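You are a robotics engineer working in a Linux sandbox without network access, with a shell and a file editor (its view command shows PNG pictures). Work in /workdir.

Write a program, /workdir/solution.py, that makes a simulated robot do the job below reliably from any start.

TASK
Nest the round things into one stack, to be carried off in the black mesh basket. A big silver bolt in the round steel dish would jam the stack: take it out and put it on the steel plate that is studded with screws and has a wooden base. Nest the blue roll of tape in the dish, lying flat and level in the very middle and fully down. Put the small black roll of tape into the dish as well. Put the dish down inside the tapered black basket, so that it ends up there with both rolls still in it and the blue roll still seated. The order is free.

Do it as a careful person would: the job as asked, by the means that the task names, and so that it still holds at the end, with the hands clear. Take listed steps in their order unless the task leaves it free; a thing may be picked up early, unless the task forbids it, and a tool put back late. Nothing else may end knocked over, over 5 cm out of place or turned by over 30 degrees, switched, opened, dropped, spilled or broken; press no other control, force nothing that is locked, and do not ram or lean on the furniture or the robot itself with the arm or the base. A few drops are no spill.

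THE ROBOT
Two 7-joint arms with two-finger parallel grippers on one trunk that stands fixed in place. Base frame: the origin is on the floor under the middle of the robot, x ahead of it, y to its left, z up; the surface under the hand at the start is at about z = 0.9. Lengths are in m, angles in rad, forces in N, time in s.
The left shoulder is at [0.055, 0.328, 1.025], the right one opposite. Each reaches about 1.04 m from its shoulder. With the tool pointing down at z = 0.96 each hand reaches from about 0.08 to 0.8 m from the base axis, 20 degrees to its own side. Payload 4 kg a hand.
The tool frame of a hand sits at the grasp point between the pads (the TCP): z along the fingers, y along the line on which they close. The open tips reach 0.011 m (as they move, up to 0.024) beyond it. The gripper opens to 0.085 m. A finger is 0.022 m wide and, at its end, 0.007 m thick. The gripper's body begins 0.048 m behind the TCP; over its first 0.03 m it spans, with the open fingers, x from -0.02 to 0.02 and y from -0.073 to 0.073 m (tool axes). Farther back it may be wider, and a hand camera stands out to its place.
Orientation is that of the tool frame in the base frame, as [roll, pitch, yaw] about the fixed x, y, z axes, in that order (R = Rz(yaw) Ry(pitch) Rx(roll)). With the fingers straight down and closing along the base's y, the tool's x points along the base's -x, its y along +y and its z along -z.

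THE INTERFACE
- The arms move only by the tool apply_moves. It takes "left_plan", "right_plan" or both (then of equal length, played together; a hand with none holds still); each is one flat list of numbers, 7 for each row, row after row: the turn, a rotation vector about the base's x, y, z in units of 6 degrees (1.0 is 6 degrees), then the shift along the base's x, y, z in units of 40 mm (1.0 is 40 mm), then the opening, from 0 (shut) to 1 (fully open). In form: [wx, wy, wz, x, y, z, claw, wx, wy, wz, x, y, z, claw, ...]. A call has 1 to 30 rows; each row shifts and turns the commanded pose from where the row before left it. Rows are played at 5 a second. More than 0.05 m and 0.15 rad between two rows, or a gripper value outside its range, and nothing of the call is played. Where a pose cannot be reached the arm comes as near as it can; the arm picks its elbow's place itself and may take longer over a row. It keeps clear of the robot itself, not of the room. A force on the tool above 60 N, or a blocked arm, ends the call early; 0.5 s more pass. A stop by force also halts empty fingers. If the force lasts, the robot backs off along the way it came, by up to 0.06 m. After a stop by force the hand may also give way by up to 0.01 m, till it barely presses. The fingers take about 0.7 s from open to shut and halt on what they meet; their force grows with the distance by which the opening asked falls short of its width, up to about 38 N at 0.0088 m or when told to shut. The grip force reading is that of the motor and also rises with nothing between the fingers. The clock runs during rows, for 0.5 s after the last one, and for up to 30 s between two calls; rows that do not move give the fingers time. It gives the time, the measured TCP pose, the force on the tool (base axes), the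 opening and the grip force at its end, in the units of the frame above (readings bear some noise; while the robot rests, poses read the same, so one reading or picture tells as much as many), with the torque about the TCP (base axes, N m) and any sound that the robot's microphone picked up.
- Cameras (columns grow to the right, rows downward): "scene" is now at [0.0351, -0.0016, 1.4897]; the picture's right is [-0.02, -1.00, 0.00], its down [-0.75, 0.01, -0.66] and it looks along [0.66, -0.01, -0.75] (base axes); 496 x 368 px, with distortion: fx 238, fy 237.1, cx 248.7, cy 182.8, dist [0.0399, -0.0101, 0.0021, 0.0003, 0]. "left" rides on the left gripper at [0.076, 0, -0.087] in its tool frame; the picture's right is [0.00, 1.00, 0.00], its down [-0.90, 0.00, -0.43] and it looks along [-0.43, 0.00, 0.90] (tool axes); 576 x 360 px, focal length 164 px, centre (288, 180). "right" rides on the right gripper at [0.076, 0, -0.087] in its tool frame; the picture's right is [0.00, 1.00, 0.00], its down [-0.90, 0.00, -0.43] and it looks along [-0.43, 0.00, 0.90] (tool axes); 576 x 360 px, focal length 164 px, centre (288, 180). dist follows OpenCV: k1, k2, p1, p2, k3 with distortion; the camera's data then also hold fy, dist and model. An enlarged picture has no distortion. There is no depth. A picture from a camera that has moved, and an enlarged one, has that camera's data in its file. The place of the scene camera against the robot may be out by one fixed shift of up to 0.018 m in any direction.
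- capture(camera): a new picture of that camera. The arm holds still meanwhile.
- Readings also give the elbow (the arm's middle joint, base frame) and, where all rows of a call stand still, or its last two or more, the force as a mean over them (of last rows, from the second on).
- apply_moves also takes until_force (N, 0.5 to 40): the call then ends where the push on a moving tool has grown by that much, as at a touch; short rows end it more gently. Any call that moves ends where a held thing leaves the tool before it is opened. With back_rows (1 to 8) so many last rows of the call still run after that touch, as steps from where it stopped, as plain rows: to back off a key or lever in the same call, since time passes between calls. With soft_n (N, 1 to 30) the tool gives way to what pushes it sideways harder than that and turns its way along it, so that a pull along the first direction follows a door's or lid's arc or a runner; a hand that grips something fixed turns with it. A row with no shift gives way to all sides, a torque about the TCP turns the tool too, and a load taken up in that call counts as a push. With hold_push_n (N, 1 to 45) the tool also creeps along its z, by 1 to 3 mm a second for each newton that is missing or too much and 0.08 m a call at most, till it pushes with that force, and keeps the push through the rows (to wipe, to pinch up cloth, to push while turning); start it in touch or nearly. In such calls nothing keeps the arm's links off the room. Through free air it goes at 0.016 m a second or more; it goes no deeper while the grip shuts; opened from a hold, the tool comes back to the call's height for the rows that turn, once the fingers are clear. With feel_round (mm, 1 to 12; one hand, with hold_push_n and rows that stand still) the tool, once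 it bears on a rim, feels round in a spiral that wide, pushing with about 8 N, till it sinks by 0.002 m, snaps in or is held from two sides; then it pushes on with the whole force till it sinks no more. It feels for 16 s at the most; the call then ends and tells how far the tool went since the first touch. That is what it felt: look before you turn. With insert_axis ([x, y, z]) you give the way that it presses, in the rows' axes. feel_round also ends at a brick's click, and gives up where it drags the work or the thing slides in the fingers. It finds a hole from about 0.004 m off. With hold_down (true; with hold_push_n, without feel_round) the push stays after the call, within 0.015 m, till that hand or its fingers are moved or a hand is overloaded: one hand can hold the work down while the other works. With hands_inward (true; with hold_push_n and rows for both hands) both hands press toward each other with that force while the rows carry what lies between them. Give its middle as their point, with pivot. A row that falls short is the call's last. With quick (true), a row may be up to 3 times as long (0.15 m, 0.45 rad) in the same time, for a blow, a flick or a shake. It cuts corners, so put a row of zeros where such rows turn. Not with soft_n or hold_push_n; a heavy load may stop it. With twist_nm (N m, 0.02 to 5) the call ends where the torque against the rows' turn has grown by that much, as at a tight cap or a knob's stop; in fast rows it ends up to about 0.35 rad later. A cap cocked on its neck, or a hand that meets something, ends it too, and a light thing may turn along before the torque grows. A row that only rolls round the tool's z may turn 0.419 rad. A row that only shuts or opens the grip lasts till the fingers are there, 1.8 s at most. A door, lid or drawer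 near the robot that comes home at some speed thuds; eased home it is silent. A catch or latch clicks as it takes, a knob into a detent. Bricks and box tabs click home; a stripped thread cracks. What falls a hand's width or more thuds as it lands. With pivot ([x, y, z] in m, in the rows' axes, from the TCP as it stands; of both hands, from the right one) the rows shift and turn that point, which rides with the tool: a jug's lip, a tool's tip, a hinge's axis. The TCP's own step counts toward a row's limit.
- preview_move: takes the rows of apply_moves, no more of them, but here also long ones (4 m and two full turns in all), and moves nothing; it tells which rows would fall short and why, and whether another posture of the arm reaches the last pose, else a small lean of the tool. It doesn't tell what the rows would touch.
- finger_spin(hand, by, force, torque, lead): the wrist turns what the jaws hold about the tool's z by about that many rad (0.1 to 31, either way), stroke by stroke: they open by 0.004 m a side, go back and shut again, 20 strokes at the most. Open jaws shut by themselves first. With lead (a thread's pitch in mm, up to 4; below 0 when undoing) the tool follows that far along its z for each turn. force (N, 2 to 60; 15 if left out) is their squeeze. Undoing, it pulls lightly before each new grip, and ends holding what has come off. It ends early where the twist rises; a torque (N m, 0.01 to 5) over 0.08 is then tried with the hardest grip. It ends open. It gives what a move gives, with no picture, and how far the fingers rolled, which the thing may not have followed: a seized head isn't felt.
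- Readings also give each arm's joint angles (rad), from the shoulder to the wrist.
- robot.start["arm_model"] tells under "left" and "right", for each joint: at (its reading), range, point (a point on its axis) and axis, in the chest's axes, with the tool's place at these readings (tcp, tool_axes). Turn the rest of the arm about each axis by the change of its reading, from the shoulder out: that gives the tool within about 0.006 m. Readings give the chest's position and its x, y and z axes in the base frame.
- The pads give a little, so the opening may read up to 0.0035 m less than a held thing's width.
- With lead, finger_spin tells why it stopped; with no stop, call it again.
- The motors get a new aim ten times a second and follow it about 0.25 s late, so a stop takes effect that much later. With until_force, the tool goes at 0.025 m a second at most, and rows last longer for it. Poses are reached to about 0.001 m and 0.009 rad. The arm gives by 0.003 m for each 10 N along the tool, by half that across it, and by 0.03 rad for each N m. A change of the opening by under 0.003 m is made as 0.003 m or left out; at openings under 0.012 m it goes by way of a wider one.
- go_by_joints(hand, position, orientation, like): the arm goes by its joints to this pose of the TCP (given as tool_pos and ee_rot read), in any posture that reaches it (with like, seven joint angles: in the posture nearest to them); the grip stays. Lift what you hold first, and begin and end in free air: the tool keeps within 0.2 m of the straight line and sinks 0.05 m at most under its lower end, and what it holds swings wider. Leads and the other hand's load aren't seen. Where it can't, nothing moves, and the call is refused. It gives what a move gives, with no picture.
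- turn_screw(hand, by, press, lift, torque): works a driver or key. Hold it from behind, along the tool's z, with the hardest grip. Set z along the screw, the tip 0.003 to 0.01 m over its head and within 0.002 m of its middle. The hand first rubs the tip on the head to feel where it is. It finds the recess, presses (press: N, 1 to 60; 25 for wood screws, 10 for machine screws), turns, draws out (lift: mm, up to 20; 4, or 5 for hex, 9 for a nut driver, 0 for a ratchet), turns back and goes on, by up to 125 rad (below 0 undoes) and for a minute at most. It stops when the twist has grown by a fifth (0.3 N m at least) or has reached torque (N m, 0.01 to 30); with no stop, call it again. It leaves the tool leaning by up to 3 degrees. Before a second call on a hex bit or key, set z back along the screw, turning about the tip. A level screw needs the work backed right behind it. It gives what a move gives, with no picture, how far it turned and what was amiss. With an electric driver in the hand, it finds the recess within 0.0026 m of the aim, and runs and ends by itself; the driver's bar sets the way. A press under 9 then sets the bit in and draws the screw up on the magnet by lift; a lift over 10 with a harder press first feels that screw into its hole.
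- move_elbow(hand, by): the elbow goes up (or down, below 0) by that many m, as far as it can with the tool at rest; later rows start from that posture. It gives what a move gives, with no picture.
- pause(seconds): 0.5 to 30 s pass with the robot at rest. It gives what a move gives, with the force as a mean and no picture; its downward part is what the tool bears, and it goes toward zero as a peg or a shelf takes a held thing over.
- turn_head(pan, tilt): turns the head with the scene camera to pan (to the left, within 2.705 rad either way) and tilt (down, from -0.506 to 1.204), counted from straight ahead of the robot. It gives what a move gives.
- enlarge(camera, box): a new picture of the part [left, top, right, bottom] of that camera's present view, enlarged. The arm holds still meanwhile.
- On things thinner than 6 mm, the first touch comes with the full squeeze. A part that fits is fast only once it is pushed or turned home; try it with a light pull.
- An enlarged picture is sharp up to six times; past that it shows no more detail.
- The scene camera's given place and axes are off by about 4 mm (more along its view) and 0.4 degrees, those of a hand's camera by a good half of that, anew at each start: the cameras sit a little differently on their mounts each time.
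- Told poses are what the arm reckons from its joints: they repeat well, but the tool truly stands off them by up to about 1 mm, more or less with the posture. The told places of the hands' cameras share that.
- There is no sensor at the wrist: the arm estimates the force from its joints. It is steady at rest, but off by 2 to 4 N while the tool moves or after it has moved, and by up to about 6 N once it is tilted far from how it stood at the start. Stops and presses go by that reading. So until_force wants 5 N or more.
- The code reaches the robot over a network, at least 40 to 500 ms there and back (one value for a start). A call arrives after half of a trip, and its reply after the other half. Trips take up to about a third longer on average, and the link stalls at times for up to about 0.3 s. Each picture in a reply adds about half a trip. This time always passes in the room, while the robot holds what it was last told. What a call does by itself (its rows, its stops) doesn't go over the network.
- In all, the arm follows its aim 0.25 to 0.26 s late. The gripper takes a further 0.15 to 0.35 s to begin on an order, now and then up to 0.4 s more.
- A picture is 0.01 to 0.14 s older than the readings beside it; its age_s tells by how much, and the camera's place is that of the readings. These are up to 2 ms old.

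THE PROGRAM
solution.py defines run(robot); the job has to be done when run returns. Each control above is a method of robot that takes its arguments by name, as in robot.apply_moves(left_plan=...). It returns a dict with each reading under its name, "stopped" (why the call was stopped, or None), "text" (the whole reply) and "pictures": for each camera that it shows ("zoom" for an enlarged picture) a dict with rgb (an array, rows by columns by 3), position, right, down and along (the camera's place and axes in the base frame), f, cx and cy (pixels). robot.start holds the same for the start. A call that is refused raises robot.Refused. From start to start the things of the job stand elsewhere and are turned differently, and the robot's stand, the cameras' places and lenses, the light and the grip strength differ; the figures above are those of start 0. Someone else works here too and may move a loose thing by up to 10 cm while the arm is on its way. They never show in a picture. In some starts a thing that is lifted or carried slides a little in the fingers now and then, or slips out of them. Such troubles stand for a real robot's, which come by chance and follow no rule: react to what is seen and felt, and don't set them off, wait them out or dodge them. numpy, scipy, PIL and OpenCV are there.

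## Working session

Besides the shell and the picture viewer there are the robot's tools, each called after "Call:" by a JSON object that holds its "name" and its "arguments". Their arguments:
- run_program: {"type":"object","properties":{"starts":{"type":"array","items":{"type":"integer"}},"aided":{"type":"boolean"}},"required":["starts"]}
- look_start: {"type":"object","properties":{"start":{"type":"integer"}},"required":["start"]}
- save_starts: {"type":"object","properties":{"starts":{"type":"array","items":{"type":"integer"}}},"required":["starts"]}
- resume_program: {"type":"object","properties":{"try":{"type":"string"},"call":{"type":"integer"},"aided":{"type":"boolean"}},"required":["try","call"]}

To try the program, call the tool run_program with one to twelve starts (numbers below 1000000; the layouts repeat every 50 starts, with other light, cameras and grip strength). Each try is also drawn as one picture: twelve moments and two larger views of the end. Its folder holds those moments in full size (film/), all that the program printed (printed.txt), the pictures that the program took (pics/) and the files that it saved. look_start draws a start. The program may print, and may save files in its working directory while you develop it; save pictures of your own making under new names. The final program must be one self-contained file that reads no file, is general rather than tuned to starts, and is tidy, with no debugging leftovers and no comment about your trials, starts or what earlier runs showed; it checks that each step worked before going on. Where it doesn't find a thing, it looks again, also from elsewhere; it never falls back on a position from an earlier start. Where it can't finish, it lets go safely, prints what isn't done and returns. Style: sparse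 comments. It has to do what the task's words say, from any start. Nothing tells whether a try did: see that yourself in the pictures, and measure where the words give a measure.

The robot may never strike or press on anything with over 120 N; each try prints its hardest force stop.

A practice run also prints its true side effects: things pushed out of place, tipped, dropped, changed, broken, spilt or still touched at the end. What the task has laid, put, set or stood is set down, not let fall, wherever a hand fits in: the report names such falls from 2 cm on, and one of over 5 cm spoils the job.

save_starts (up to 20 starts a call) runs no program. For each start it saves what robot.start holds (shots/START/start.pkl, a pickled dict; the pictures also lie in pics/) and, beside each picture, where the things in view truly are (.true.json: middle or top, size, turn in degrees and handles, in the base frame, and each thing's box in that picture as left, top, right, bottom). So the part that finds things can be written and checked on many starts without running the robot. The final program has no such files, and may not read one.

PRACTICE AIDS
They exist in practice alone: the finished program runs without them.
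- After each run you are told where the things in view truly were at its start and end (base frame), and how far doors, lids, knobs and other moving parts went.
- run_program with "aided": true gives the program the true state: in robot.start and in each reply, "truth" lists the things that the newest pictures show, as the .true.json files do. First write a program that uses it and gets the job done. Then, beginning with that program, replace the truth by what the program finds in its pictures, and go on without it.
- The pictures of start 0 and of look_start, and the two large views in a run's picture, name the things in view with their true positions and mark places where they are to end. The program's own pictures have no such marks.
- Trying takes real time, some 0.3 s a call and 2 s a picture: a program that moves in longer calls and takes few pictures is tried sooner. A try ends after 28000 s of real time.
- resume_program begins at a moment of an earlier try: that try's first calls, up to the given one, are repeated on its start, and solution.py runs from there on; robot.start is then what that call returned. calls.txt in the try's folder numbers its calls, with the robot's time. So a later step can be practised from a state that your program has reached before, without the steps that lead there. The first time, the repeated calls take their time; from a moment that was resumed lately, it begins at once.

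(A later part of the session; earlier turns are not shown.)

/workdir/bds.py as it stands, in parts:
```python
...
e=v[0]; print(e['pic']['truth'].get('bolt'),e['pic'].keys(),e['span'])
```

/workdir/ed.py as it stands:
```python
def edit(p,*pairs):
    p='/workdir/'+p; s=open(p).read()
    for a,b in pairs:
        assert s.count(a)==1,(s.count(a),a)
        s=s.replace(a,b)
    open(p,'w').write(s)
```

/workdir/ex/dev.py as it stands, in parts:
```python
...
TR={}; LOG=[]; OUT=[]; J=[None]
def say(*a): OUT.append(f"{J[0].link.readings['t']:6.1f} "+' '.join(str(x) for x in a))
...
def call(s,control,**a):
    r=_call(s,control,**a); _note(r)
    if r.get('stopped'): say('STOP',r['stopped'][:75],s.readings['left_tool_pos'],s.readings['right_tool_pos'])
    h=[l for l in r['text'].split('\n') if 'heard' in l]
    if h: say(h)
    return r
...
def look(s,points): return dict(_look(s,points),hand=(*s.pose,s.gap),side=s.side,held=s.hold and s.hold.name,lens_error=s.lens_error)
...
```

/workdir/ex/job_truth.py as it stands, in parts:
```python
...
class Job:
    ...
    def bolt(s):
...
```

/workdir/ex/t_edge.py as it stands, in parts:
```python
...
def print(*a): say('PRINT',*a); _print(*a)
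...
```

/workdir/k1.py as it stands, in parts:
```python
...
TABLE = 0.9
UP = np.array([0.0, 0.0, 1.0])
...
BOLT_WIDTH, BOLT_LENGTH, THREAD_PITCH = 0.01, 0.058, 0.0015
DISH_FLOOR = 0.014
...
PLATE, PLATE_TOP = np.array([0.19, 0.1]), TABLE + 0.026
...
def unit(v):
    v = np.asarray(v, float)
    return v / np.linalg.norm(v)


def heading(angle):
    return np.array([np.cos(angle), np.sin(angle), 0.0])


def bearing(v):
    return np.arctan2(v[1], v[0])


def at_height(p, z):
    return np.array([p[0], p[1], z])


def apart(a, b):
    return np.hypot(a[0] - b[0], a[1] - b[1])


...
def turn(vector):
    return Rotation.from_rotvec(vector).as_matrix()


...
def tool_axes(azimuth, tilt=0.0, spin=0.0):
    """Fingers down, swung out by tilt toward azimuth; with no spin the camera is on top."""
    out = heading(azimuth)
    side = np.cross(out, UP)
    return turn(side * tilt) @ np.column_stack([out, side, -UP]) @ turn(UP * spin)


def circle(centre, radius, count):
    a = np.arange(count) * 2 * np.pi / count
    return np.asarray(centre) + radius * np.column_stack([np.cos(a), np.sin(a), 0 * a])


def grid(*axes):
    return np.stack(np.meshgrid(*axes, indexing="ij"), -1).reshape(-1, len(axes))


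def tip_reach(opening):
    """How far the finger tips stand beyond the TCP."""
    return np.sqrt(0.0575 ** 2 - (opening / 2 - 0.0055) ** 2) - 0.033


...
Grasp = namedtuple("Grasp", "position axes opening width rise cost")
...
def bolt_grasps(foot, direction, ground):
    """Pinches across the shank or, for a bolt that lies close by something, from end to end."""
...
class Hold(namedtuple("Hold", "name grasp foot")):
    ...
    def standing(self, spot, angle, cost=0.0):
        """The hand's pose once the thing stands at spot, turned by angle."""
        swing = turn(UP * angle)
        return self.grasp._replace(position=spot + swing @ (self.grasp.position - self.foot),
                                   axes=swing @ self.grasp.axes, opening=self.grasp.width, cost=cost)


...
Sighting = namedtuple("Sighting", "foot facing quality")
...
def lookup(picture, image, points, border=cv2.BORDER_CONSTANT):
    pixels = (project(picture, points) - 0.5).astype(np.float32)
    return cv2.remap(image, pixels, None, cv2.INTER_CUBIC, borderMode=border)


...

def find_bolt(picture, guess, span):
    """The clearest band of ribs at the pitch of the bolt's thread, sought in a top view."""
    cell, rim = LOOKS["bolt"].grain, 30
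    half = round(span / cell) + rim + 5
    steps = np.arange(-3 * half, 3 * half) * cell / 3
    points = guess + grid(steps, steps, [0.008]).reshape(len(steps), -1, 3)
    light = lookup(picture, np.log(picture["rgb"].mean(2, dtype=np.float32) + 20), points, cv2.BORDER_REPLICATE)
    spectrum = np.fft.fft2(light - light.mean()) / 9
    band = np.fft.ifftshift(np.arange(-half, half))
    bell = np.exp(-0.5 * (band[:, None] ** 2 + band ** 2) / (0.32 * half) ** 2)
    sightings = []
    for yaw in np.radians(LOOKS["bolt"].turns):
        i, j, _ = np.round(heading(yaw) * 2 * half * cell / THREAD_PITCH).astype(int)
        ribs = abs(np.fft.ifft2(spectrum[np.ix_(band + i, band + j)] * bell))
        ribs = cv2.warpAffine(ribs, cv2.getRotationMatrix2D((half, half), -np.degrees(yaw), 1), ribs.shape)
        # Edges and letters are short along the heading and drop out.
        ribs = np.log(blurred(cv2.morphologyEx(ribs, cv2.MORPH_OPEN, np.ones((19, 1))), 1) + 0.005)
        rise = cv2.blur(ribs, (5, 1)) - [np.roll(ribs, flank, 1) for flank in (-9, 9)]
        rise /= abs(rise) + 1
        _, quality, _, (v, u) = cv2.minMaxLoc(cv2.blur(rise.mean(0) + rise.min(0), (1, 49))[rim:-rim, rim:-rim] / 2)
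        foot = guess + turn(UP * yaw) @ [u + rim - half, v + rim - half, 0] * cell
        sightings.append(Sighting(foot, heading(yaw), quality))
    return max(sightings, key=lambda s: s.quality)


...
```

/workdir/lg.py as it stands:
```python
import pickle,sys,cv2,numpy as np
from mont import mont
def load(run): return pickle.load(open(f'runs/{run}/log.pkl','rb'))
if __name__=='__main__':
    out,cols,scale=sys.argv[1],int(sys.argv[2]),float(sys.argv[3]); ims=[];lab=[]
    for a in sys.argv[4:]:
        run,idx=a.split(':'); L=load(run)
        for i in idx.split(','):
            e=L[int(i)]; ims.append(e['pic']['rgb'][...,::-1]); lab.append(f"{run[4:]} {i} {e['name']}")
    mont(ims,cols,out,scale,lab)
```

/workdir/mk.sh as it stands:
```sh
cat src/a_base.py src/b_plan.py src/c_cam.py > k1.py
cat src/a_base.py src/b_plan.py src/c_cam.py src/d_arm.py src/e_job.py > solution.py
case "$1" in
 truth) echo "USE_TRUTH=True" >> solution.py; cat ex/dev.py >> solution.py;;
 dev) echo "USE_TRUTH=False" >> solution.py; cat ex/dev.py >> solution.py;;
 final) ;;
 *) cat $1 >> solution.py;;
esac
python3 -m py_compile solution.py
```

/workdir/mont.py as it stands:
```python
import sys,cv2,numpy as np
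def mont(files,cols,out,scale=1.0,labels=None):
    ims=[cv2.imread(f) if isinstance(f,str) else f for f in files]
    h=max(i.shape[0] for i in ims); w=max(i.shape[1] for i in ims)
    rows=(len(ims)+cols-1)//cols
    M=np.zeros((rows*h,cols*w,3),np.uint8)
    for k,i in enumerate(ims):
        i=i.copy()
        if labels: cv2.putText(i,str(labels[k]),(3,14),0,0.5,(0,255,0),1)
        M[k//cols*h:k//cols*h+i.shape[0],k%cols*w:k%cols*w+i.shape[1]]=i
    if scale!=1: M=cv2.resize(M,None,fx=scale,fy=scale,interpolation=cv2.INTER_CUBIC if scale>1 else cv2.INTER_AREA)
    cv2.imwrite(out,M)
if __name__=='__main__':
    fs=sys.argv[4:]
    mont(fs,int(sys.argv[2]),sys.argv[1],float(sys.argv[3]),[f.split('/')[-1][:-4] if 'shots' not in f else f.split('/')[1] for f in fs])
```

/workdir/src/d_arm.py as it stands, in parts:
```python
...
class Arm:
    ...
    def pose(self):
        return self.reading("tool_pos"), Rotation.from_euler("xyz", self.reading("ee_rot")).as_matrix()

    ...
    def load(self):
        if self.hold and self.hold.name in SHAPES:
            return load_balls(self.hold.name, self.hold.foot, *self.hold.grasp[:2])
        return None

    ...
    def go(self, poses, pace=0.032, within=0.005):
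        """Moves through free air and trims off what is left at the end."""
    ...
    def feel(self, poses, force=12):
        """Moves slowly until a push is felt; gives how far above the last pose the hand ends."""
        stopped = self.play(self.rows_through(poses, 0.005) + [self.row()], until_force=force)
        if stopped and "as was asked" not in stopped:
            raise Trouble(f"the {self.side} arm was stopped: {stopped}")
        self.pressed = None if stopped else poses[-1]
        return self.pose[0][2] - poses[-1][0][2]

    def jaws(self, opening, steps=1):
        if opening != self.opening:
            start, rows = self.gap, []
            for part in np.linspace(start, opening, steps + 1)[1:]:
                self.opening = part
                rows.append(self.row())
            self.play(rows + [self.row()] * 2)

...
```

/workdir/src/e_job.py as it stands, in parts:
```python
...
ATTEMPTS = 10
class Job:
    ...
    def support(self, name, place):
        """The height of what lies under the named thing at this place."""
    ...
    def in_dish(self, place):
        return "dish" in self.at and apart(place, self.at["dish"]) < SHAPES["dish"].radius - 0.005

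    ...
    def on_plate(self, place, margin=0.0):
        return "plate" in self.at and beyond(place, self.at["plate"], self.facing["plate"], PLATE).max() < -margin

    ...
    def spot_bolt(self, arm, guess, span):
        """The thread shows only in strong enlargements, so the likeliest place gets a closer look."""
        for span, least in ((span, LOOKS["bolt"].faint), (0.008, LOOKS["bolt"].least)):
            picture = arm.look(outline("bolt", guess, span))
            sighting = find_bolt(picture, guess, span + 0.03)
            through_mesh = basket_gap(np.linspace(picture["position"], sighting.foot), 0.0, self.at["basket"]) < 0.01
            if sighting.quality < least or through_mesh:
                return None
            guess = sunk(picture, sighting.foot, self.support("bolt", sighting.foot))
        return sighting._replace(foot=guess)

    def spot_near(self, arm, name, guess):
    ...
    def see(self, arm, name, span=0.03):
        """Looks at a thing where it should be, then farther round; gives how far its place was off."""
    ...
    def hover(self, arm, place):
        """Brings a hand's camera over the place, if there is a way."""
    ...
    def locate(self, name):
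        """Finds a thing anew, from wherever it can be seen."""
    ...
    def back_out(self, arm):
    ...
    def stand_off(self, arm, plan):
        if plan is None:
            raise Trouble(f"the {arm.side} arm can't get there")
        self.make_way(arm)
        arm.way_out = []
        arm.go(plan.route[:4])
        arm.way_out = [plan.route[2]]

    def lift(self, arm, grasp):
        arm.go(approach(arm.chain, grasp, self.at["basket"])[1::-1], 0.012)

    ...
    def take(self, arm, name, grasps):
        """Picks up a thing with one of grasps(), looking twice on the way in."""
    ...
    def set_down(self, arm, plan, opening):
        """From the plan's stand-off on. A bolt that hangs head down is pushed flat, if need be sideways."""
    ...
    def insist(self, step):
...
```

View /workdir/v/a.png

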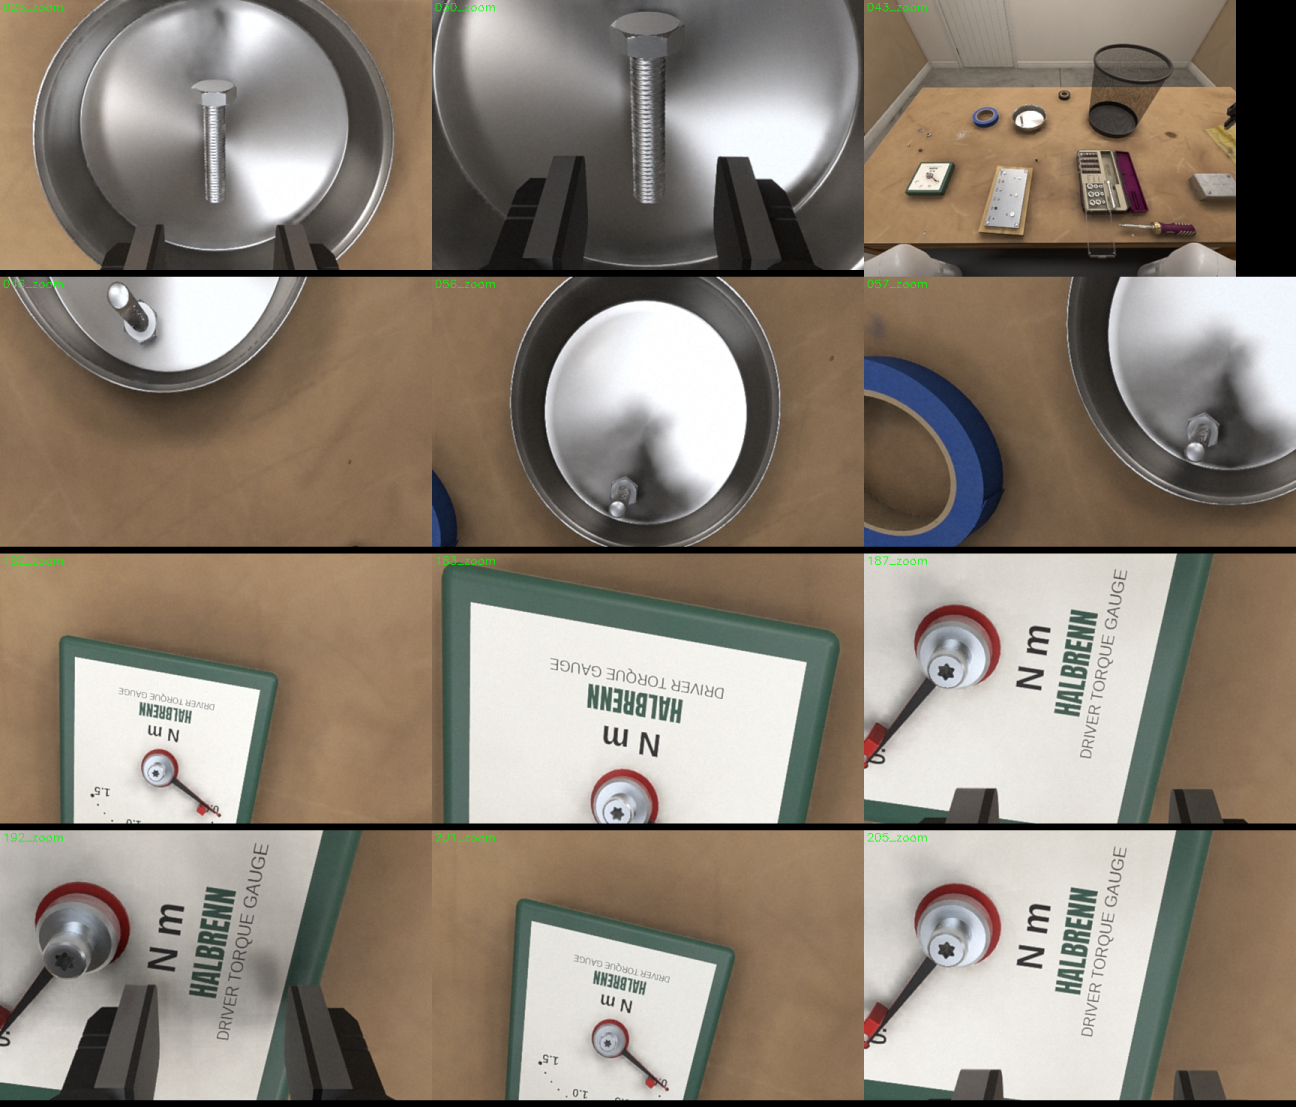

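```bash
cd /workdir; cat bds.py | head -30; echo ----; cat nds.py | head -30; python3 - <<'E'
import pickle
for f in ('bolt_ds.pkl','neg_ds.pkl'):
    D=pickle.load(open(f,'rb')); print(f,len(D),type(D[0]), list(D[0].keys()) if isinstance(D[0],dict) else [type(x) for x in D[0]])
E
cat ex/g4.py; du -sh runs; df -h . | tail -1
```

```text
import pickle,glob,numpy as np,os,sys
D=pickle.load(open('bolt_ds.pkl','rb')) if os.path.exists('bolt_ds.pkl') else {}
for r in sorted(glob.glob('runs/*/log.pkl')):
    run=r.split('/')[1]
    if run in D: continue
    D[run]=[]
    for i,e in enumerate(pickle.load(open(r,'rb'))):
        if e.get('name')=='bolt' and 'hand' in e['pic']:
            D[run].append(dict(e,i=i))
pickle.dump(D,open('bolt_ds.pkl','wb'))
n=0
for run,v in D.items():
    n+=len(v)
print(n,[(k[:3]+k[9:],len(v)) for k,v in D.items() if len(v)>6])
e=v[0]; print(e['pic']['truth'].get('bolt'),e['pic'].keys(),e['span'])
----
import pickle,glob,numpy as np
from k1 import *
rng=np.random.default_rng(0); N=[]
for r in sorted(glob.glob('runs/02[1456789]*/log.pkl')+glob.glob('runs/03*/log.pkl')):
    for i,e in enumerate(pickle.load(open(r,'rb'))):
        p=e['pic']
        if 'hand' not in p: continue
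        ray=p['along']+((288-p['cx'])*p['right']+(180-p['cy'])*p['down'])/p['f']
        g=p['position']+ray*(0.915-p['position'][2])/ray[2]; res=p['f']*.0015/((g-p['position'])@p['along'])
        t=p['truth'].get('bolt')
        if res>2.8 and (not t or apart(t['centre'],g)>.11) and rng.uniform()<(.3 if e['name']!='bolt' else 1): N.append((r[5:-8],i,p,g-UP*.008,res))
pickle.dump(N,open('neg_ds.pkl','wb')); print(len(N),sum(n[4]>4.5 for n in N))

# forced bolt drops with real vision: each set-down on the plate is replaced by a drop somewhere awkward
N=[0]; RNG=[None]
_take=Job.take
def take(j,arm,name,grasps):
    _take(j,arm,name,grasps)
    if name!='bolt' or N[0]>=DROPS: return
    N[0]+=1
    rng=RNG[0]=RNG[0] or np.random.default_rng(int(j.at['plate'][0]*1e5)+SEED)
    lane=j.facing['plate']; side=np.cross(UP,lane); u=rng.uniform()
    if u<PU:
        c=rng.uniform(-1,1,2); c[rng.integers(2)]=rng.choice([-1,1]); c=c*(PLATE/2+LEDGE_WIDTH+rng.uniform(-.025,.012))
        target=j.at['plate']+c[0]*lane+c[1]*side
        if target[0]<j.at['plate'][0]: target=j.at['plate']-c[0]*lane-c[1]*side
    elif u<1: target=j.at['dish']+heading(rng.uniform(0,6.3))*rng.uniform(.025,.065)
    else: target=j.at['dish']+rng.uniform(.3,1)*(j.at['plate']-j.at['dish'])+heading(np.pi/2)*rng.uniform(-.08,.08)
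    j.back_out(arm)
    ax=tool_axes(bearing(target-arm.chain.shoulder)+rng.uniform(-.8,.8))
    j.travel(arm,[within_reach(arm.chain,at_height(target,TABLE+rng.uniform(.07,.15)),ax)],1)
    arm.jaws(min(arm.gap+.02,.085)); j.link.call('pause',seconds=2); arm.jaws(0.0); j.link.call('capture',camera='left')
    t=TR['bolt']; say('FORCED',N[0],'bolt',t['centre'],t['yaw'],t['tilt'],'off plate',beyond(np.array(t['centre']),j.at['plate'],lane,PLATE).round(3),'dish',round(apart(t['centre'],j.at['dish']),3))
    raise Trouble('forced drop')
Job.take=take
ATTEMPTS=DROPS+7
def work(s):
    s.insist(s.get_ready); s.insist(s.move_bolt)
Job.work=work
9.3G	runs
/dev/vda        252G   12G   70G  15% /Traceback (most recent call last):
  File "<stdin>", line 3, in <module>
KeyError: 0
```

```bash
cd /workdir; python3 bds.py >/dev/null 2>&1; cat > t26.py <<'E'
import pickle,glob,json,cv2,numpy as np
from k1 import *
def pic(f):
    p={k:np.array(v) for k,v in json.load(open(f[:-3]+'json')).items()}; p['rgb']=cv2.imread(f)[...,::-1].copy(); return p
def centre(p,z):
    ray=p['along']+((288-p['cx'])*p['right']+(180-p['cy'])*p['down'])/p['f']
    return p['position']+ray*(z-p['position'][2])/ray[2]
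if __name__=='__main__':
    out=[]
    for f in sorted(glob.glob('runs/041_start40706/pics/*_zoom.png')):
        n=int(f.split('/')[-1].split('_')[0])
        if not 44<n<380: continue
        p=pic(f)
        if p['rgb'].shape[1]!=576: continue
        g=centre(p,.908)-UP*.008; res=p['f']*.0015/((g-p['position'])@p['along'])
        s=find_bolt(p,g,.05)
        if s.quality>.3: out.append((n,p,s,res))
    pickle.dump(out,open('gauge_ds.pkl','wb'))
    print([(n,round(s.quality,2),round(res,1)) for n,p,s,res in out])
E
python3 t26.py 2>&1 | sed 's/np.float64//g'; python3 - <<'E'
import pickle
D=pickle.load(open('/workdir/bolt_ds.pkl','rb')); print(sum(len(v) for v in D.values())); e=D['037_start14'][0]; print(e.keys(), e['span'], e['found'])
E
```

```text
[(113, 0.32, (3.3)), (116, 0.43, (3.4)), (155, 0.31, (3.4)), (156, 0.38, (3.4)), (182, 0.55, (3.3)), (183, 0.57, (5.8)), (186, 0.54, (4.4)), (187, 0.55, (6.6)), (191, 0.51, (6.1)), (192, 0.51, (6.6)), (201, 0.55, (3.3)), (202, 0.57, (5.9)), (204, 0.54, (4.3)), (205, 0.55, (6.6)), (209, 0.5, (6.1)), (210, 0.5, (6.7)), (220, 0.55, (3.3)), (221, 0.56, (5.8)), (224, 0.57, (4.3)), (225, 0.56, (6.7)), (228, 0.53, (6.1)), (229, 0.54, (6.6)), (240, 0.54, (3.3)), (241, 0.56, (6.0)), (244, 0.55, (4.4)), (245, 0.56, (6.5)), (249, 0.52, (6.1)), (250, 0.52, (6.7)), (260, 0.54, (3.3)), (261, 0.57, (5.9)), (264, 0.56, (4.3)), (265, 0.54, (6.7)), (267, 0.54, (6.0)), (268, 0.53, (6.6)), (278, 0.54, (3.3)), (279, 0.57, (6.0)), (282, 0.54, (4.4)), (283, 0.55, (6.3)), (286, 0.51, (6.2)), (287, 0.52, (6.8)), (296, 0.55, (3.3)), (297, 0.56, (5.9)), (301, 0.55, (4.4)), (302, 0.57, (6.6)), (304, 0.54, (6.1)), (305, 0.53, (6.7)), (316, 0.54, (3.3)), (317, 0.56, (6.0)), (319, 0.56, (4.4)), (320, 0.55, (6.6)), (323, 0.53, (6.1)), (324, 0.54, (6.7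)), (334, 0.53, (3.3)), (335, 0.57, (5.9)), (338, 0.54, (4.4)), (339, 0.55, (6.4)), (343, 0.52, (6.2)), (344, 0.51, (6.8)), (357, 0.38, (2.3)), (359, 0.35, (2.8)), (364, 0.38, (0.8))]
3004
dict_keys(['name', 'pic', 'guess', 'span', 'held', 'known', 'found', 't', 'i']) 0.03 (array([0.62954, 0.094  , 0.914  ]), array([6.123234e-17, 1.000000e+00, 0.000000e+00]), 0.6691771905482139)
```

```bash
cd /workdir; cat > t27.py <<'E'
import pickle,numpy as np,cv2
from k1 import *
def regular(picture,s,L=.025,w=.002,lo=.45,hi=1.6,win=.07):
    step=THREAD_PITCH/8; us=np.arange(-L,L,step)
    pts=s.foot+grid(us,np.linspace(-w,w,5),[0.008])@turn(UP*bearing(s.facing)).T
    light=lookup(picture,np.log(picture['rgb'].mean(2,dtype=np.float32)+20),pts.reshape(len(us),5,3),cv2.BORDER_REPLICATE)
    light=(light-light.mean(0))*np.hanning(len(us))[:,None]
    P=(abs(np.fft.rfft(light,axis=0))**2).sum(1); f=np.fft.rfftfreq(len(us),step/THREAD_PITCH)
    band=(f>lo)&(f<hi)
    best=max((P[abs(f-c)<win].sum(),c) for c in f[(f>.75)&(f<1.3)])
    return best[0]/P[band].sum(),best[1]
if __name__=='__main__':
    D=pickle.load(open('bolt_ds.pkl','rb')); T=[];F=[]
    for run,v in D.items():
        for e in v:
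            if not e['found'] or e['span']>.0081 and int(run[:3])>29: continue
            p=e['pic']; t=p['truth'].get('bolt'); foot,facing,q=e['found']
            if int(run[:3])<30:
                s=find_bolt(p,e['guess'],.04) if e['span']<.02 else None
                if s is None: continue
                foot,facing,q=s
            if q<.43: continue
            s=Sighting(foot,facing,q); res=p['f']*.0015/((foot-p['position'])@p['along'])
            r=regular(p,s); ok=t and apart(foot,t['centre'])<.025
            (T if ok else F).append((r[0],r[1],q,res,run,e['i'],t and t['tilt']))
    T.sort(); print('true',len(T),np.percentile([t[0] for t in T],[0,1,5,25,50]).round(2))
    for t in T[:8]: print(np.round(t[:4],2),t[4:])
    print('false',len(F))
    for t in sorted(F)[-6:]: print(np.round(t[:4],2),t[4:])
    G=pickle.load(open('gauge_ds.pkl','rb')); g=np.array([regular(p,s)[0] for n,p,s,res in G]); print('gauge',g.min().round(2),np.median(g).round(2),g.max().round(2))
E
time python3 t27.py
```

```text
true 379 [0.3  0.6  0.76 0.88 0.91]
[0.3  0.81 0.57 6.82] ('036_start23', 44, 133)
[0.49 0.78 0.66 6.73] ('037_start3', 95, 150)
[0.51 1.14 0.61 6.85] ('037_start14', 160, 138)
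[0.58 1.11 0.67 6.67] ('037_start27', 62, 111)
[0.61 1.02 0.57 5.68] ('024_start22', 18, 0)
[0.61 0.78 0.71 7.07] ('037_start27', 157, 98)
[0.62 1.23 0.6  6.58] ('037_start27', 60, 111)
[0.63 1.02 0.59 5.89] ('036_start23', 28, 60)
false 180
[0.4  0.9  0.56 6.39] ('036_start40', 380, 60)
[0.41 0.9  0.58 6.44] ('035_start12', 176, 105)
[0.41 0.84 0.52 6.33] ('036_start40', 317, 60)
[0.42 0.9  0.56 6.49] ('035_start12', 195, 105)
[0.42 0.9  0.58 6.53] ('035_start12', 99, 105)
[0.45 0.84 0.53 6.3 ] ('036_start40', 391, 60)
gauge 0.07 0.37 0.47
real	0m16.033s
user	0m14.368s
sys	0m2.037s
```

```bash
cd /workdir; cat > t28.py <<'E'
import pickle,numpy as np,os
from t27 import *
if not os.path.exists('reg_ds.pkl'):
    D=pickle.load(open('bolt_ds.pkl','rb')); T=[];F=[]
    for run,v in D.items():
        for e in v:
            if not e['found'] or e['span']>.0081 and int(run[:3])>29: continue
            p=e['pic']; t=p['truth'].get('bolt'); foot,facing,q=e['found']
            if int(run[:3])<30:
                s=find_bolt(p,e['guess'],.04) if e['span']<.02 else None
                if s is None: continue
                foot,facing,q=s
            if q<.43: continue
            (T if t and apart(foot,t['centre'])<.025 else F).append((p,Sighting(foot,facing,q),run,e['i']))
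    F=F[::3]+[(p,s,'g',n) for n,p,s,res in pickle.load(open('gauge_ds.pkl','rb')) if res>5]
    pickle.dump((T,F),open('reg_ds.pkl','wb'))
T,F=pickle.load(open('reg_ds.pkl','rb'))
for kw in [dict(),dict(lo=.25),dict(lo=.25,win=.1),dict(lo=.25,hi=4,win=.1),dict(lo=.15,hi=4,win=.1),dict(lo=.15,hi=4,win=.15),dict(lo=.25,hi=4,win=.1,w=.001),dict(lo=.25,hi=4,win=.1,w=.003),dict(lo=.25,hi=4,win=.1,L=.03),dict(lo=.25,hi=4,win=.1,L=.02)]:
    t=np.sort([regular(p,s,**kw)[0] for p,s,*_ in T]); f=np.sort([regular(p,s,**kw)[0] for p,s,*_ in F])
    print(kw,'true',t[[0,1,2,4,20]].round(2),'false',f[[len(f)//2,-3,-2,-1]].round(2))
print(sorted({(r,tuple(s.foot[:2].round(2).tolist())) for p,s,r,i in F}))
E
python3 t28.py
```

```text
{} true [0.3  0.49 0.51 0.61 0.77] false [0.27 0.44 0.44 0.44]
{'lo': 0.25} true [0.3  0.48 0.49 0.53 0.71] false [0.18 0.37 0.37 0.38]
{'lo': 0.25, 'win': 0.1} true [0.32 0.52 0.52 0.57 0.76] false [0.26 0.4  0.41 0.41]
{'lo': 0.25, 'hi': 4, 'win': 0.1} true [0.06 0.08 0.09 0.11 0.2 ] false [0.25 0.4  0.4  0.4 ]
{'lo': 0.15, 'hi': 4, 'win': 0.1} true [0.06 0.08 0.09 0.11 0.2 ] false [0.24 0.37 0.37 0.37]
{'lo': 0.15, 'hi': 4, 'win': 0.15} true [0.06 0.08 0.09 0.12 0.2 ] false [0.35 0.54 0.55 0.56]
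{'lo': 0.25, 'hi': 4, 'win': 0.1, 'w': 0.001} true [0.04 0.05 0.05 0.07 0.2 ] false [0.28 0.4  0.41 0.41]
{'lo': 0.25, 'hi': 4, 'win': 0.1, 'w': 0.003} true [0.08 0.1  0.11 0.17 0.22] false [0.28 0.37 0.37 0.39]
{'lo': 0.25, 'hi': 4, 'win': 0.1, 'L': 0.03} true [0.06 0.08 0.09 0.11 0.2 ] false [0.28 0.41 0.41 0.41]
{'lo': 0.25, 'hi': 4, 'win': 0.1, 'L': 0.02} true [0.06 0.07 0.08 0.1  0.2 ] false [0.23 0.37 0.37 0.38]
[('035_start12', (0.31, -0.19)), ('035_start12', (0.32, -0.18)), ('035_start12', (0.33, -0.2)), ('035_start12', (0.33, -0.19)), ('035_start12', (0.35, -0.2)), ('035_start12', (0.36, -0.21)), ('035_start12', (0.36, -0.2)), ('035_start12', (0.36, -0.19)), ('035_start12', (0.36, -0.18)), ('035_start12', (0.37, -0.21)), ('035_start12', (0.37, -0.2)), ('035_start23', (0.7, -0.32)), ('036_start40', (0.32, -0.13)), ('036_start40', (0.34, -0.14)), ('036_start40', (0.36, -0.15)), ('036_start40', (0.36, -0.14)), ('036_start40', (0.37, -0.15)), ('036_start40', (0.38, -0.15)), ('036_start40', (0.38, -0.14)), ('036_start40', (0.39, -0.13)), ('g', (0.36, 0.4)), ('g', (0.37, 0.39)), ('g', (0.37, 0.4)), ('g', (0.37, 0.41)), ('g', (0.38, 0.39)), ('g', (0.38, 0.4))]
```

```bash
cd /workdir; cp -r src src_bak4; cat > p1.py <<'E'
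from ed import edit
edit('src/c_cam.py',
('''def find_bolt(picture, guess, span):''','''def shades(picture, points):
    return lookup(picture, np.log(picture["rgb"].mean(2, dtype=np.float32) + 20), points, cv2.BORDER_REPLICATE)


def regularity(picture, bolt):
    """The share of the pattern along a sighted bolt that keeps one pitch, as a thread does and lettering does not."""
    strip = grid(np.arange(-128, 128) * THREAD_PITCH / 8, np.linspace(-0.002, 0.002, 5), [0.008]).reshape(256, 5, 3)
    light = shades(picture, bolt.foot + strip @ turn(UP * bearing(bolt.facing)).T)
    power = (abs(np.fft.rfft((light - light.mean(0)).T * np.hanning(256))) ** 2).sum(0)
    return np.convolve(power[21:45], np.ones(7), "valid").max() / power[8:52].sum()


def find_bolt(picture, guess, span):'''),
('''    points = guess + grid(steps, steps, [0.008]).reshape(len(steps), -1, 3)
    light = lookup(picture, np.log(picture["rgb"].mean(2, dtype=np.float32) + 20), points, cv2.BORDER_REPLICATE)
''','''    light = shades(picture, guess + grid(steps, steps, [0.008]).reshape(len(steps), -1, 3))
'''))
edit('src/e_job.py',
('''        return sighting._replace(foot=guess)
''','''        return sighting._replace(foot=guess) if regularity(picture, sighting) > 0.46 else None
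'''))
E
python3 p1.py; sh mk.sh final; python3 - <<'E'
import pickle,numpy as np
from k1 import *
T,F=pickle.load(open('reg_ds.pkl','rb'))
t=np.sort([regularity(p,s) for p,s,*_ in T]); f=np.sort([regularity(p,s) for p,s,*_ in F])
print(t[:8].round(2),f[-8:].round(2))
E
cat > ex/e_up.py <<'E'

def stand(j,rng,where):
    arm=j.left
    if 'bolt' in j.at: j.locate('bolt')
    else: j.at['bolt'],j.facing['bolt']=j.at['dish']+UP*DISH_FLOOR,heading(np.pi/2)
    j.link.call('capture',camera='left'); j.link.call('capture',camera='scene')
    tip=heading(np.radians(TR['bolt']['yaw']))
    def grasps():
        for g in bolt_grasps(j.at['bolt'],j.facing['bolt'],partial(j.support,'bolt')):
            if g.width==BOLT_WIDTH and g.axes[:,2]@tip<-.48: yield g
    j.take(arm,'bolt',lambda:list(grasps())); h=arm.hold; j.back_out(arm)
    ax=h.grasp.axes; lane=unit(np.cross(UP,ax[:,1])); lane*=np.sign(lane@tip)
    R=turn(unit(np.cross(lane,UP))*np.radians(90-4)); mid=h.foot+UP*.007; opts=[]
    for _ in range(3):
        if where=='dish': s=j.at['dish']+UP*DISH_FLOOR+heading(rng.uniform(0,6.3))*rng.uniform(.0,.05)
        elif where=='plate': s=at_height(j.at['plate']+j.facing['plate']*rng.uniform(-.07,.07),PLATE_TOP)
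        else:
            s=at_height(j.at['dish']+[rng.uniform(-.17,-.11),rng.uniform(-.03,.12),0],TABLE)
            if j.on_plate(s,-.035): continue
        for a in np.radians(np.arange(0,360,15)):
            W=turn(UP*a)@R
            opts.append(h.grasp._replace(position=s+UP*.032+W@(h.grasp.position-mid),axes=W@ax,opening=h.grasp.width,cost=rng.uniform(0,.3)))
    plan=j.plan(arm,opts,'plate' if where=='plate' else 'bolt'); j.stand_off(arm,plan); pos,ax=plan.grasp[:2]
    arm.feel([plan.route[4],(pos-UP*.012,ax)],5); arm.jaws(.035,8); arm.hold=None
    arm.go([(arm.pose[0]-ax[:,2]*.05+UP*.03,ax)],.008); j.link.call('pause',seconds=1); j.link.call('capture',camera=arm.side)
    t=TR['bolt']; say('STOOD',where,t['centre'],t['yaw'],t['tilt'])
    j.at['bolt']=at_height(np.array(t['centre'])+np.r_[rng.uniform(-.04,.04,2),0],TABLE)
E
cat > ex/e_up1.py <<'E'
def views(j,rng):
    arm=j.left; c=np.array(TR['bolt']['centre']); foot=at_height(c,j.support('bolt',c)); arm.jaws(.03)
    for off in ([0,0],[.05,.05],[-.06,.07],[-.1,-.03],[0,.16],[-.16,.02]):
        if not j.hover(arm,foot+np.r_[off,0]): continue
        for span in (.04,.008):
            g=foot+np.r_[rng.uniform(-span,span,2),0]
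            p=arm.look(np.vstack([circle(g+UP*z,span+.02,12) for z in (0,.058)]))
            LOG.append(dict(name='up',pic=p,guess=g,span=span,foot=foot,off=off,tilt=TR['bolt']['tilt'],known={k:np.array(v) for k,v in j.at.items()}))
    goal=j.at['dish'] if j.in_dish(foot) else j.at['plate'] if j.on_plate(foot) else foot+[0,-.1,0]
    way=unit(at_height(goal-foot,0)+[1e-4,0,0]); tips=foot+UP*.046-way*.043; gs=[]
    for az,tilt in np.radians(grid(np.arange(-120,121,15),np.arange(0,61,6))):
        axes=tool_axes(az,tilt); gs.append(Grasp(tips-axes[:,2]*tip_reach(0.),axes,0.,0.,.04,tilt))
    plan=j.plan(arm,gs,'bolt'); arm.jaws(0.); j.stand_off(arm,plan); start,axes=plan.route[5]
    arm.feel(plan.route[4:]+[(start+way*.056,axes)],8); j.lift(arm,plan.grasp._replace(position=arm.pose[0]))
    j.link.call('capture',camera='left'); t=TR['bolt']; say('AFTER',t['centre'],t['yaw'],t['tilt'],foot,way); j.at['bolt']=foot+way*.03
def work(j):
    j.insist(j.get_ready); j.locate('plate'); j.locate('dish'); rng=np.random.default_rng(int(j.at['plate'][0]*1e5))
    for where in ('dish','dish','table','plate'):
        if j.insist(lambda: stand(j,rng,where)): j.insist(lambda: views(j,rng))
Job.work=work; ATTEMPTS=2
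E
(echo "USE_TRUTH=False"; cat ex/dev.py ex/e_up.py ex/e_up1.py) > ex/t_up.py; sh mk.sh ex/t_up.py
```

```text
[0.31 0.51 0.52 0.53 0.56 0.63 0.65 0.65] [0.45 0.45 0.46 0.46 0.46 0.47 0.47 0.49]
```

Call:
{"name": "run_program", "arguments": {"starts": [6], "aided": true}}

```text
start 6: the program ran to its end; ended at 205 s after 111 calls; force stops 0; side effects: none; picture: runs/042_start6/film.png
truly, at the start (base frame, m): ten millimetre bolt middle [0.63, 0.09, 0.923], turned 90.0 degrees; steel test plate middle [0.272, 0.132, 0.916], turned 176.0 degrees; masking tape middle [0.651, 0.292, 0.912], turned -43.0 degrees; steel parts dish middle [0.63, 0.09, 0.921], turned 90.0 degrees; insulating tape middle [0.816, -0.076, 0.909], turned -106.0 degrees; waste paper basket middle [0.637, -0.283, 1.045], turned -79.0 degrees; gauge spindle middle [0.34, 0.409, 0.937], turned to 0.0 degrees (shut 0.0, open 122.0); red peak hand middle [0.334, 0.402, 0.932], turned to 0.0 degrees (shut 0.0, open 124.0); torque gauge middle [0.34, 0.41, 0.915], turned 90.0 degrees; purple case lid middle [0.333, -0.278, 0.909], turned to 190.6 degrees (shut 0.0, open 191.0); shaft clip middle [0.298, -0.206, 0.925], slid to -0.0 (shut 0.0, open 0.002); extension bar middle [0.273, -0.195, 0.932], turned -90.0 degrees; cross-head screw middle [0.349, 0.155, 0.928], turned 176.0 degrees; back cover screw middle [0.272, -0.502, 0.941], turned 90.0 degrees; ribbed cross-head bit middle [0.38, -0.161, 0.925], turned 90.0 degrees; ribbed cross-head screw middle [0.319, 0.157, 0.928], turned 176.0 degrees
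truly, at the end (base frame, m): ten millimetre bolt middle [0.635, 0.082, 0.923], turned 10.0 degrees; steel test plate middle [0.272, 0.132, 0.916], turned 176.0 degrees; masking tape middle [0.651, 0.292, 0.912], turned -43.0 degrees; steel parts dish middle [0.63, 0.09, 0.921], turned 90.0 degrees; insulating tape middle [0.816, -0.076, 0.909], turned -106.0 degrees; waste paper basket middle [0.637, -0.283, 1.045], turned -79.0 degrees; front cover screw middle [0.328, -0.598, 0.941], turned 90.0 degrees; box cover plate middle [0.3, -0.55, 0.941], turned 90.0 degrees; die-cast box middle [0.3, -0.55, 0.92], turned 90.0 degrees; gauge spindle middle [0.34, 0.409, 0.937], turned to 0.0 degrees (shut 0.0, open 122.0); sheared bolt head middle [0.47, 0.515, 0.905], turned 105.0 degrees; torque gauge middle [0.34, 0.41, 0.915], turned 90.0 degrees; ten millimetre nut middle [0.55, 0.515, 0.904], turned 90.0 degrees; ten millimetre washer middle [0.58, 0.565, 0.901], turned 115.0 degrees; ratchet screwdriver middle [0.173, -0.369, 0.916], turned -3.0 degrees; purple case lid middle [0.333, -0.278, 0.909], turned to 190.6 degrees (shut 0.0, open 191.0)
truly, parts that move: gauge spindle turns from 0 (shut) to 122 (open) degrees: 0 at the start, 0 to 0 on the way, 0 at the end; red peak hand turns from 0 (shut) to 124 (open) degrees: 0 at the start, 0 to 0 on the way, 0 at the end; purple case lid turns from 0 (shut) to 191 (open) degrees: 190.6 at the start, 190.6 to 190.6 on the way, 190.6 at the end; shaft clip slides from 0 (shut) to 2 (open) mm: -0 at the start, -0 to -0 on the way, -0 at the end; clear bit cover turns from 0 (shut) to 200 (open) degrees: 200 at the start, 200 to 200 on the way, 200 at the end
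Setback: the left arm can't get there
Setback: the left arm can't get there
Setback: the left arm can't get there
Setback: the left arm can't get there
Setback: the left arm can't get there
Setback: the left arm can't get there
Not done: the bolt is not on the steel plate
Not done: the dish is not in the basket
Not done: the blue roll is not seated in the middle of the dish
Not done: the black roll is not in the dish
```

```bash
cd /workdir; grep -v "find .* \(basket\|plate\)" runs/042_start6/trace.txt | cut -c1-150 | head -60
```

```text
   9.9 find 0 fingers S [-0.0009 -0.0015 -0.001 ] 0.57
  20.4 find 1 fingers S [ 0.0006  0.0008 -0.0007] 0.6
  32.7 find 12 dish S [0.6231 0.083  0.9   ] 0.38 | err [-6.9 -7.   0. ] 0
  43.3 stand_off left az -90 tilt 30 o 0.030 price -0.24
  43.3 find 14 bolt [0.6307 0.0936 0.914 ] 0.65 | err [1. 4. 0.] -3
  43.3 find 15 bolt [0.6307 0.0936 0.914 ] 0.7 | err [1. 4. 0.] 0
  46.6 stand_off left az -90 tilt 30 o 0.030 price 0.07
  46.6 find 16 bolt [0.6305 0.0906 0.914 ] 0.63 | err [1. 1. 0.] -3
  46.6 find 17 bolt [0.6305 0.0946 0.914 ] 0.69 | err [1. 5. 0.] 0
  51.4 find 18 bolt [0.6305 0.0936 0.914 ] 0.68 | err [1. 4. 0.] 0
  51.4 find 19 bolt [0.6305 0.0936 0.914 ] 0.7 | err [1. 4. 0.] 0
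  55.0 feel left short 0.0004 F [ 0.5 -0.2  1. ] o 0.03
  56.8 pinch bolt o 0.0097 19.5
  60.1 check_hold o 0.0097
  67.2 stand_off left az -15 tilt 56 o 0.010 price -1.20
  72.2 STOP stopped in row 22 (left hand): the force on the tool changed by as much as  [0.5763, 0.0813, 0.9631] [0.366, -0.5459, 1.1202]
  72.2 feel left short 0.0130 F [ 0.2  0.8 -1. ] o 0.0097
  80.8 STOOD dish [0.59, 0.078, 0.942] -179.0 94
 112.8 stand_off left az 0 tilt 0 o 0.000 price -0.96
 121.3 feel left short 0.0002 F [ 0.4 -0.2 -1.7] o 0.0
 125.0 AFTER [0.635, 0.082, 0.923] 10.0 0 [0.59  0.078 0.914] [0.989  0.1477 0.    ]
 137.8 find 34 bolt [0.6381 0.0823 0.914 ] 0.67 | err [3. 0. 0.] 2
 137.8 find 35 bolt [0.6371 0.0821 0.914 ] 0.7 | err [2. 0. 0.] 2
 137.8 PRINT Setback: the left arm can't get there
 149.4 find 38 bolt [0.6371 0.0821 0.914 ] 0.67 | err [2. 0. 0.] 5
 149.4 find 39 bolt [0.6371 0.0821 0.914 ] 0.71 | err [2. 0. 0.] 2
 149.4 PRINT Setback: the left arm can't get there
 161.5 find 42 bolt [0.6371 0.0821 0.914 ] 0.67 | err [2. 0. 0.] 2
 161.5 find 43 bolt [0.6371 0.0821 0.914 ] 0.7 | err [2. 0. 0.] 2
 161.5 PRINT Setback: the left arm can't get there
 173.5 find 46 bolt [0.6373 0.0811 0.914 ] 0.66 | err [ 2. -1.  0.] 2
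 173.5 find 47 bolt [0.6371 0.0821 0.914 ] 0.7 | err [2. 0. 0.] 2
 173.5 PRINT Setback: the left arm can't get there
 185.7 find 50 bolt [0.6381 0.0823 0.914 ] 0.66 | err [3. 0. 0.] 5
 185.7 find 51 bolt [0.6371 0.0821 0.914 ] 0.7 | err [2. 0. 0.] 5
 185.7 PRINT Setback: the left arm can't get there
 197.8 find 54 bolt [0.6383 0.0813 0.914 ] 0.67 | err [ 3. -1.  0.] 2
 197.8 find 55 bolt [0.6371 0.0821 0.914 ] 0.7 | err [2. 0. 0.] 2
 197.8 PRINT Setback: the left arm can't get there
 204.3 PRINT Not done: the bolt is not on the steel plate
Not done: the dish is not in the basket
Not done: the blue roll is not seated in the middle of the dish
Not done: the black roll is not in the dish
```

```bash
cd /workdir; python3 - <<'E'
import pickle,numpy as np
from k1 import *
T,F=pickle.load(open('reg_ds.pkl','rb'))
def pw(picture,bolt):
    strip = grid(np.arange(-128, 128) * THREAD_PITCH / 8, np.linspace(-0.002, 0.002, 5), [0.008]).reshape(256, 5, 3)
    light = shades(picture, bolt.foot + strip @ turn(UP * bearing(bolt.facing)).T)
    return (abs(np.fft.rfft((light - light.mean(0)).T * np.hanning(256))) ** 2).sum(0)
PT=[pw(p,s) for p,s,*_ in T]; PF=[pw(p,s) for p,s,*_ in F]
for a,w,lo,hi in [(21,7,8,52),(22,7,8,52),(23,7,8,52),(23,5,8,52),(23,7,5,52),(24,7,5,52),(23,5,5,52),(23,7,3,52)]:
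    r=lambda P:np.convolve(P[a:45],np.ones(w),'valid').max()/P[lo:hi].sum()
    print(a,w,lo,hi,np.sort([r(P) for P in PT])[[0,1,2,3,4,20]].round(2),np.sort([r(P) for P in PF])[[-20,-5,-2,-1]].round(2))
E
python3 - <<'E'
from ed import edit
edit('ex/e_up.py',("""    if 'bolt' in j.at: j.locate('bolt')
    else:""","""    if 'bolt' in j.at:
        j.locate('bolt'); j.link.call('capture',camera='left'); yaw=np.radians(TR['bolt']['yaw'])
        if abs(np.sin(yaw))<.85 or not j.in_dish(j.at['bolt']) or apart(j.at['bolt'],j.at['dish'])>.02:
            j.take(arm,'bolt',lambda:bolt_grasps(j.at['bolt'],j.facing['bolt'],partial(j.support,'bolt')))
            plan=j.plan(arm,[arm.hold.standing(j.at['dish']+UP*DISH_FLOOR,np.pi/2-yaw)],'bolt'); j.stand_off(arm,plan); j.set_down(arm,plan,.021); j.see(arm,'bolt',.015)
    else:"""))
E
(echo "USE_TRUTH=False"; cat ex/dev.py ex/e_up.py ex/e_up1.py) > ex/t_up.py; sh mk.sh ex/t_up.py
python3 - <<'E'
from lg import load
from mont import mont
L=[e for e in load('042_start6') if e['name']=='up']
mont([e['pic']['rgb'][...,::-1] for e in L],3,'v/a.png',.75,[f"{e['off']} {e['span']}" for e in L])
E
```

```text
21 7 8 52 [0.31 0.51 0.52 0.53 0.56 0.75] [0.38 0.46 0.47 0.49]
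22 7 8 52 [0.31 0.51 0.52 0.53 0.56 0.75] [0.36 0.4  0.4  0.4 ]
23 7 8 52 [0.31 0.5  0.51 0.53 0.56 0.75] [0.34 0.39 0.4  0.4 ]
23 5 8 52 [0.29 0.47 0.49 0.53 0.54 0.72] [0.3  0.36 0.37 0.37]
23 7 5 52 [0.31 0.5  0.5  0.51 0.52 0.74] [0.33 0.36 0.37 0.38]
24 7 5 52 [0.29 0.36 0.43 0.5  0.51 0.74] [0.28 0.33 0.37 0.37]
23 5 5 52 [0.29 0.47 0.49 0.5  0.51 0.71] [0.28 0.33 0.34 0.34]
23 7 3 52 [0.3  0.46 0.5  0.5  0.5  0.73] [0.29 0.31 0.34 0.34]
```

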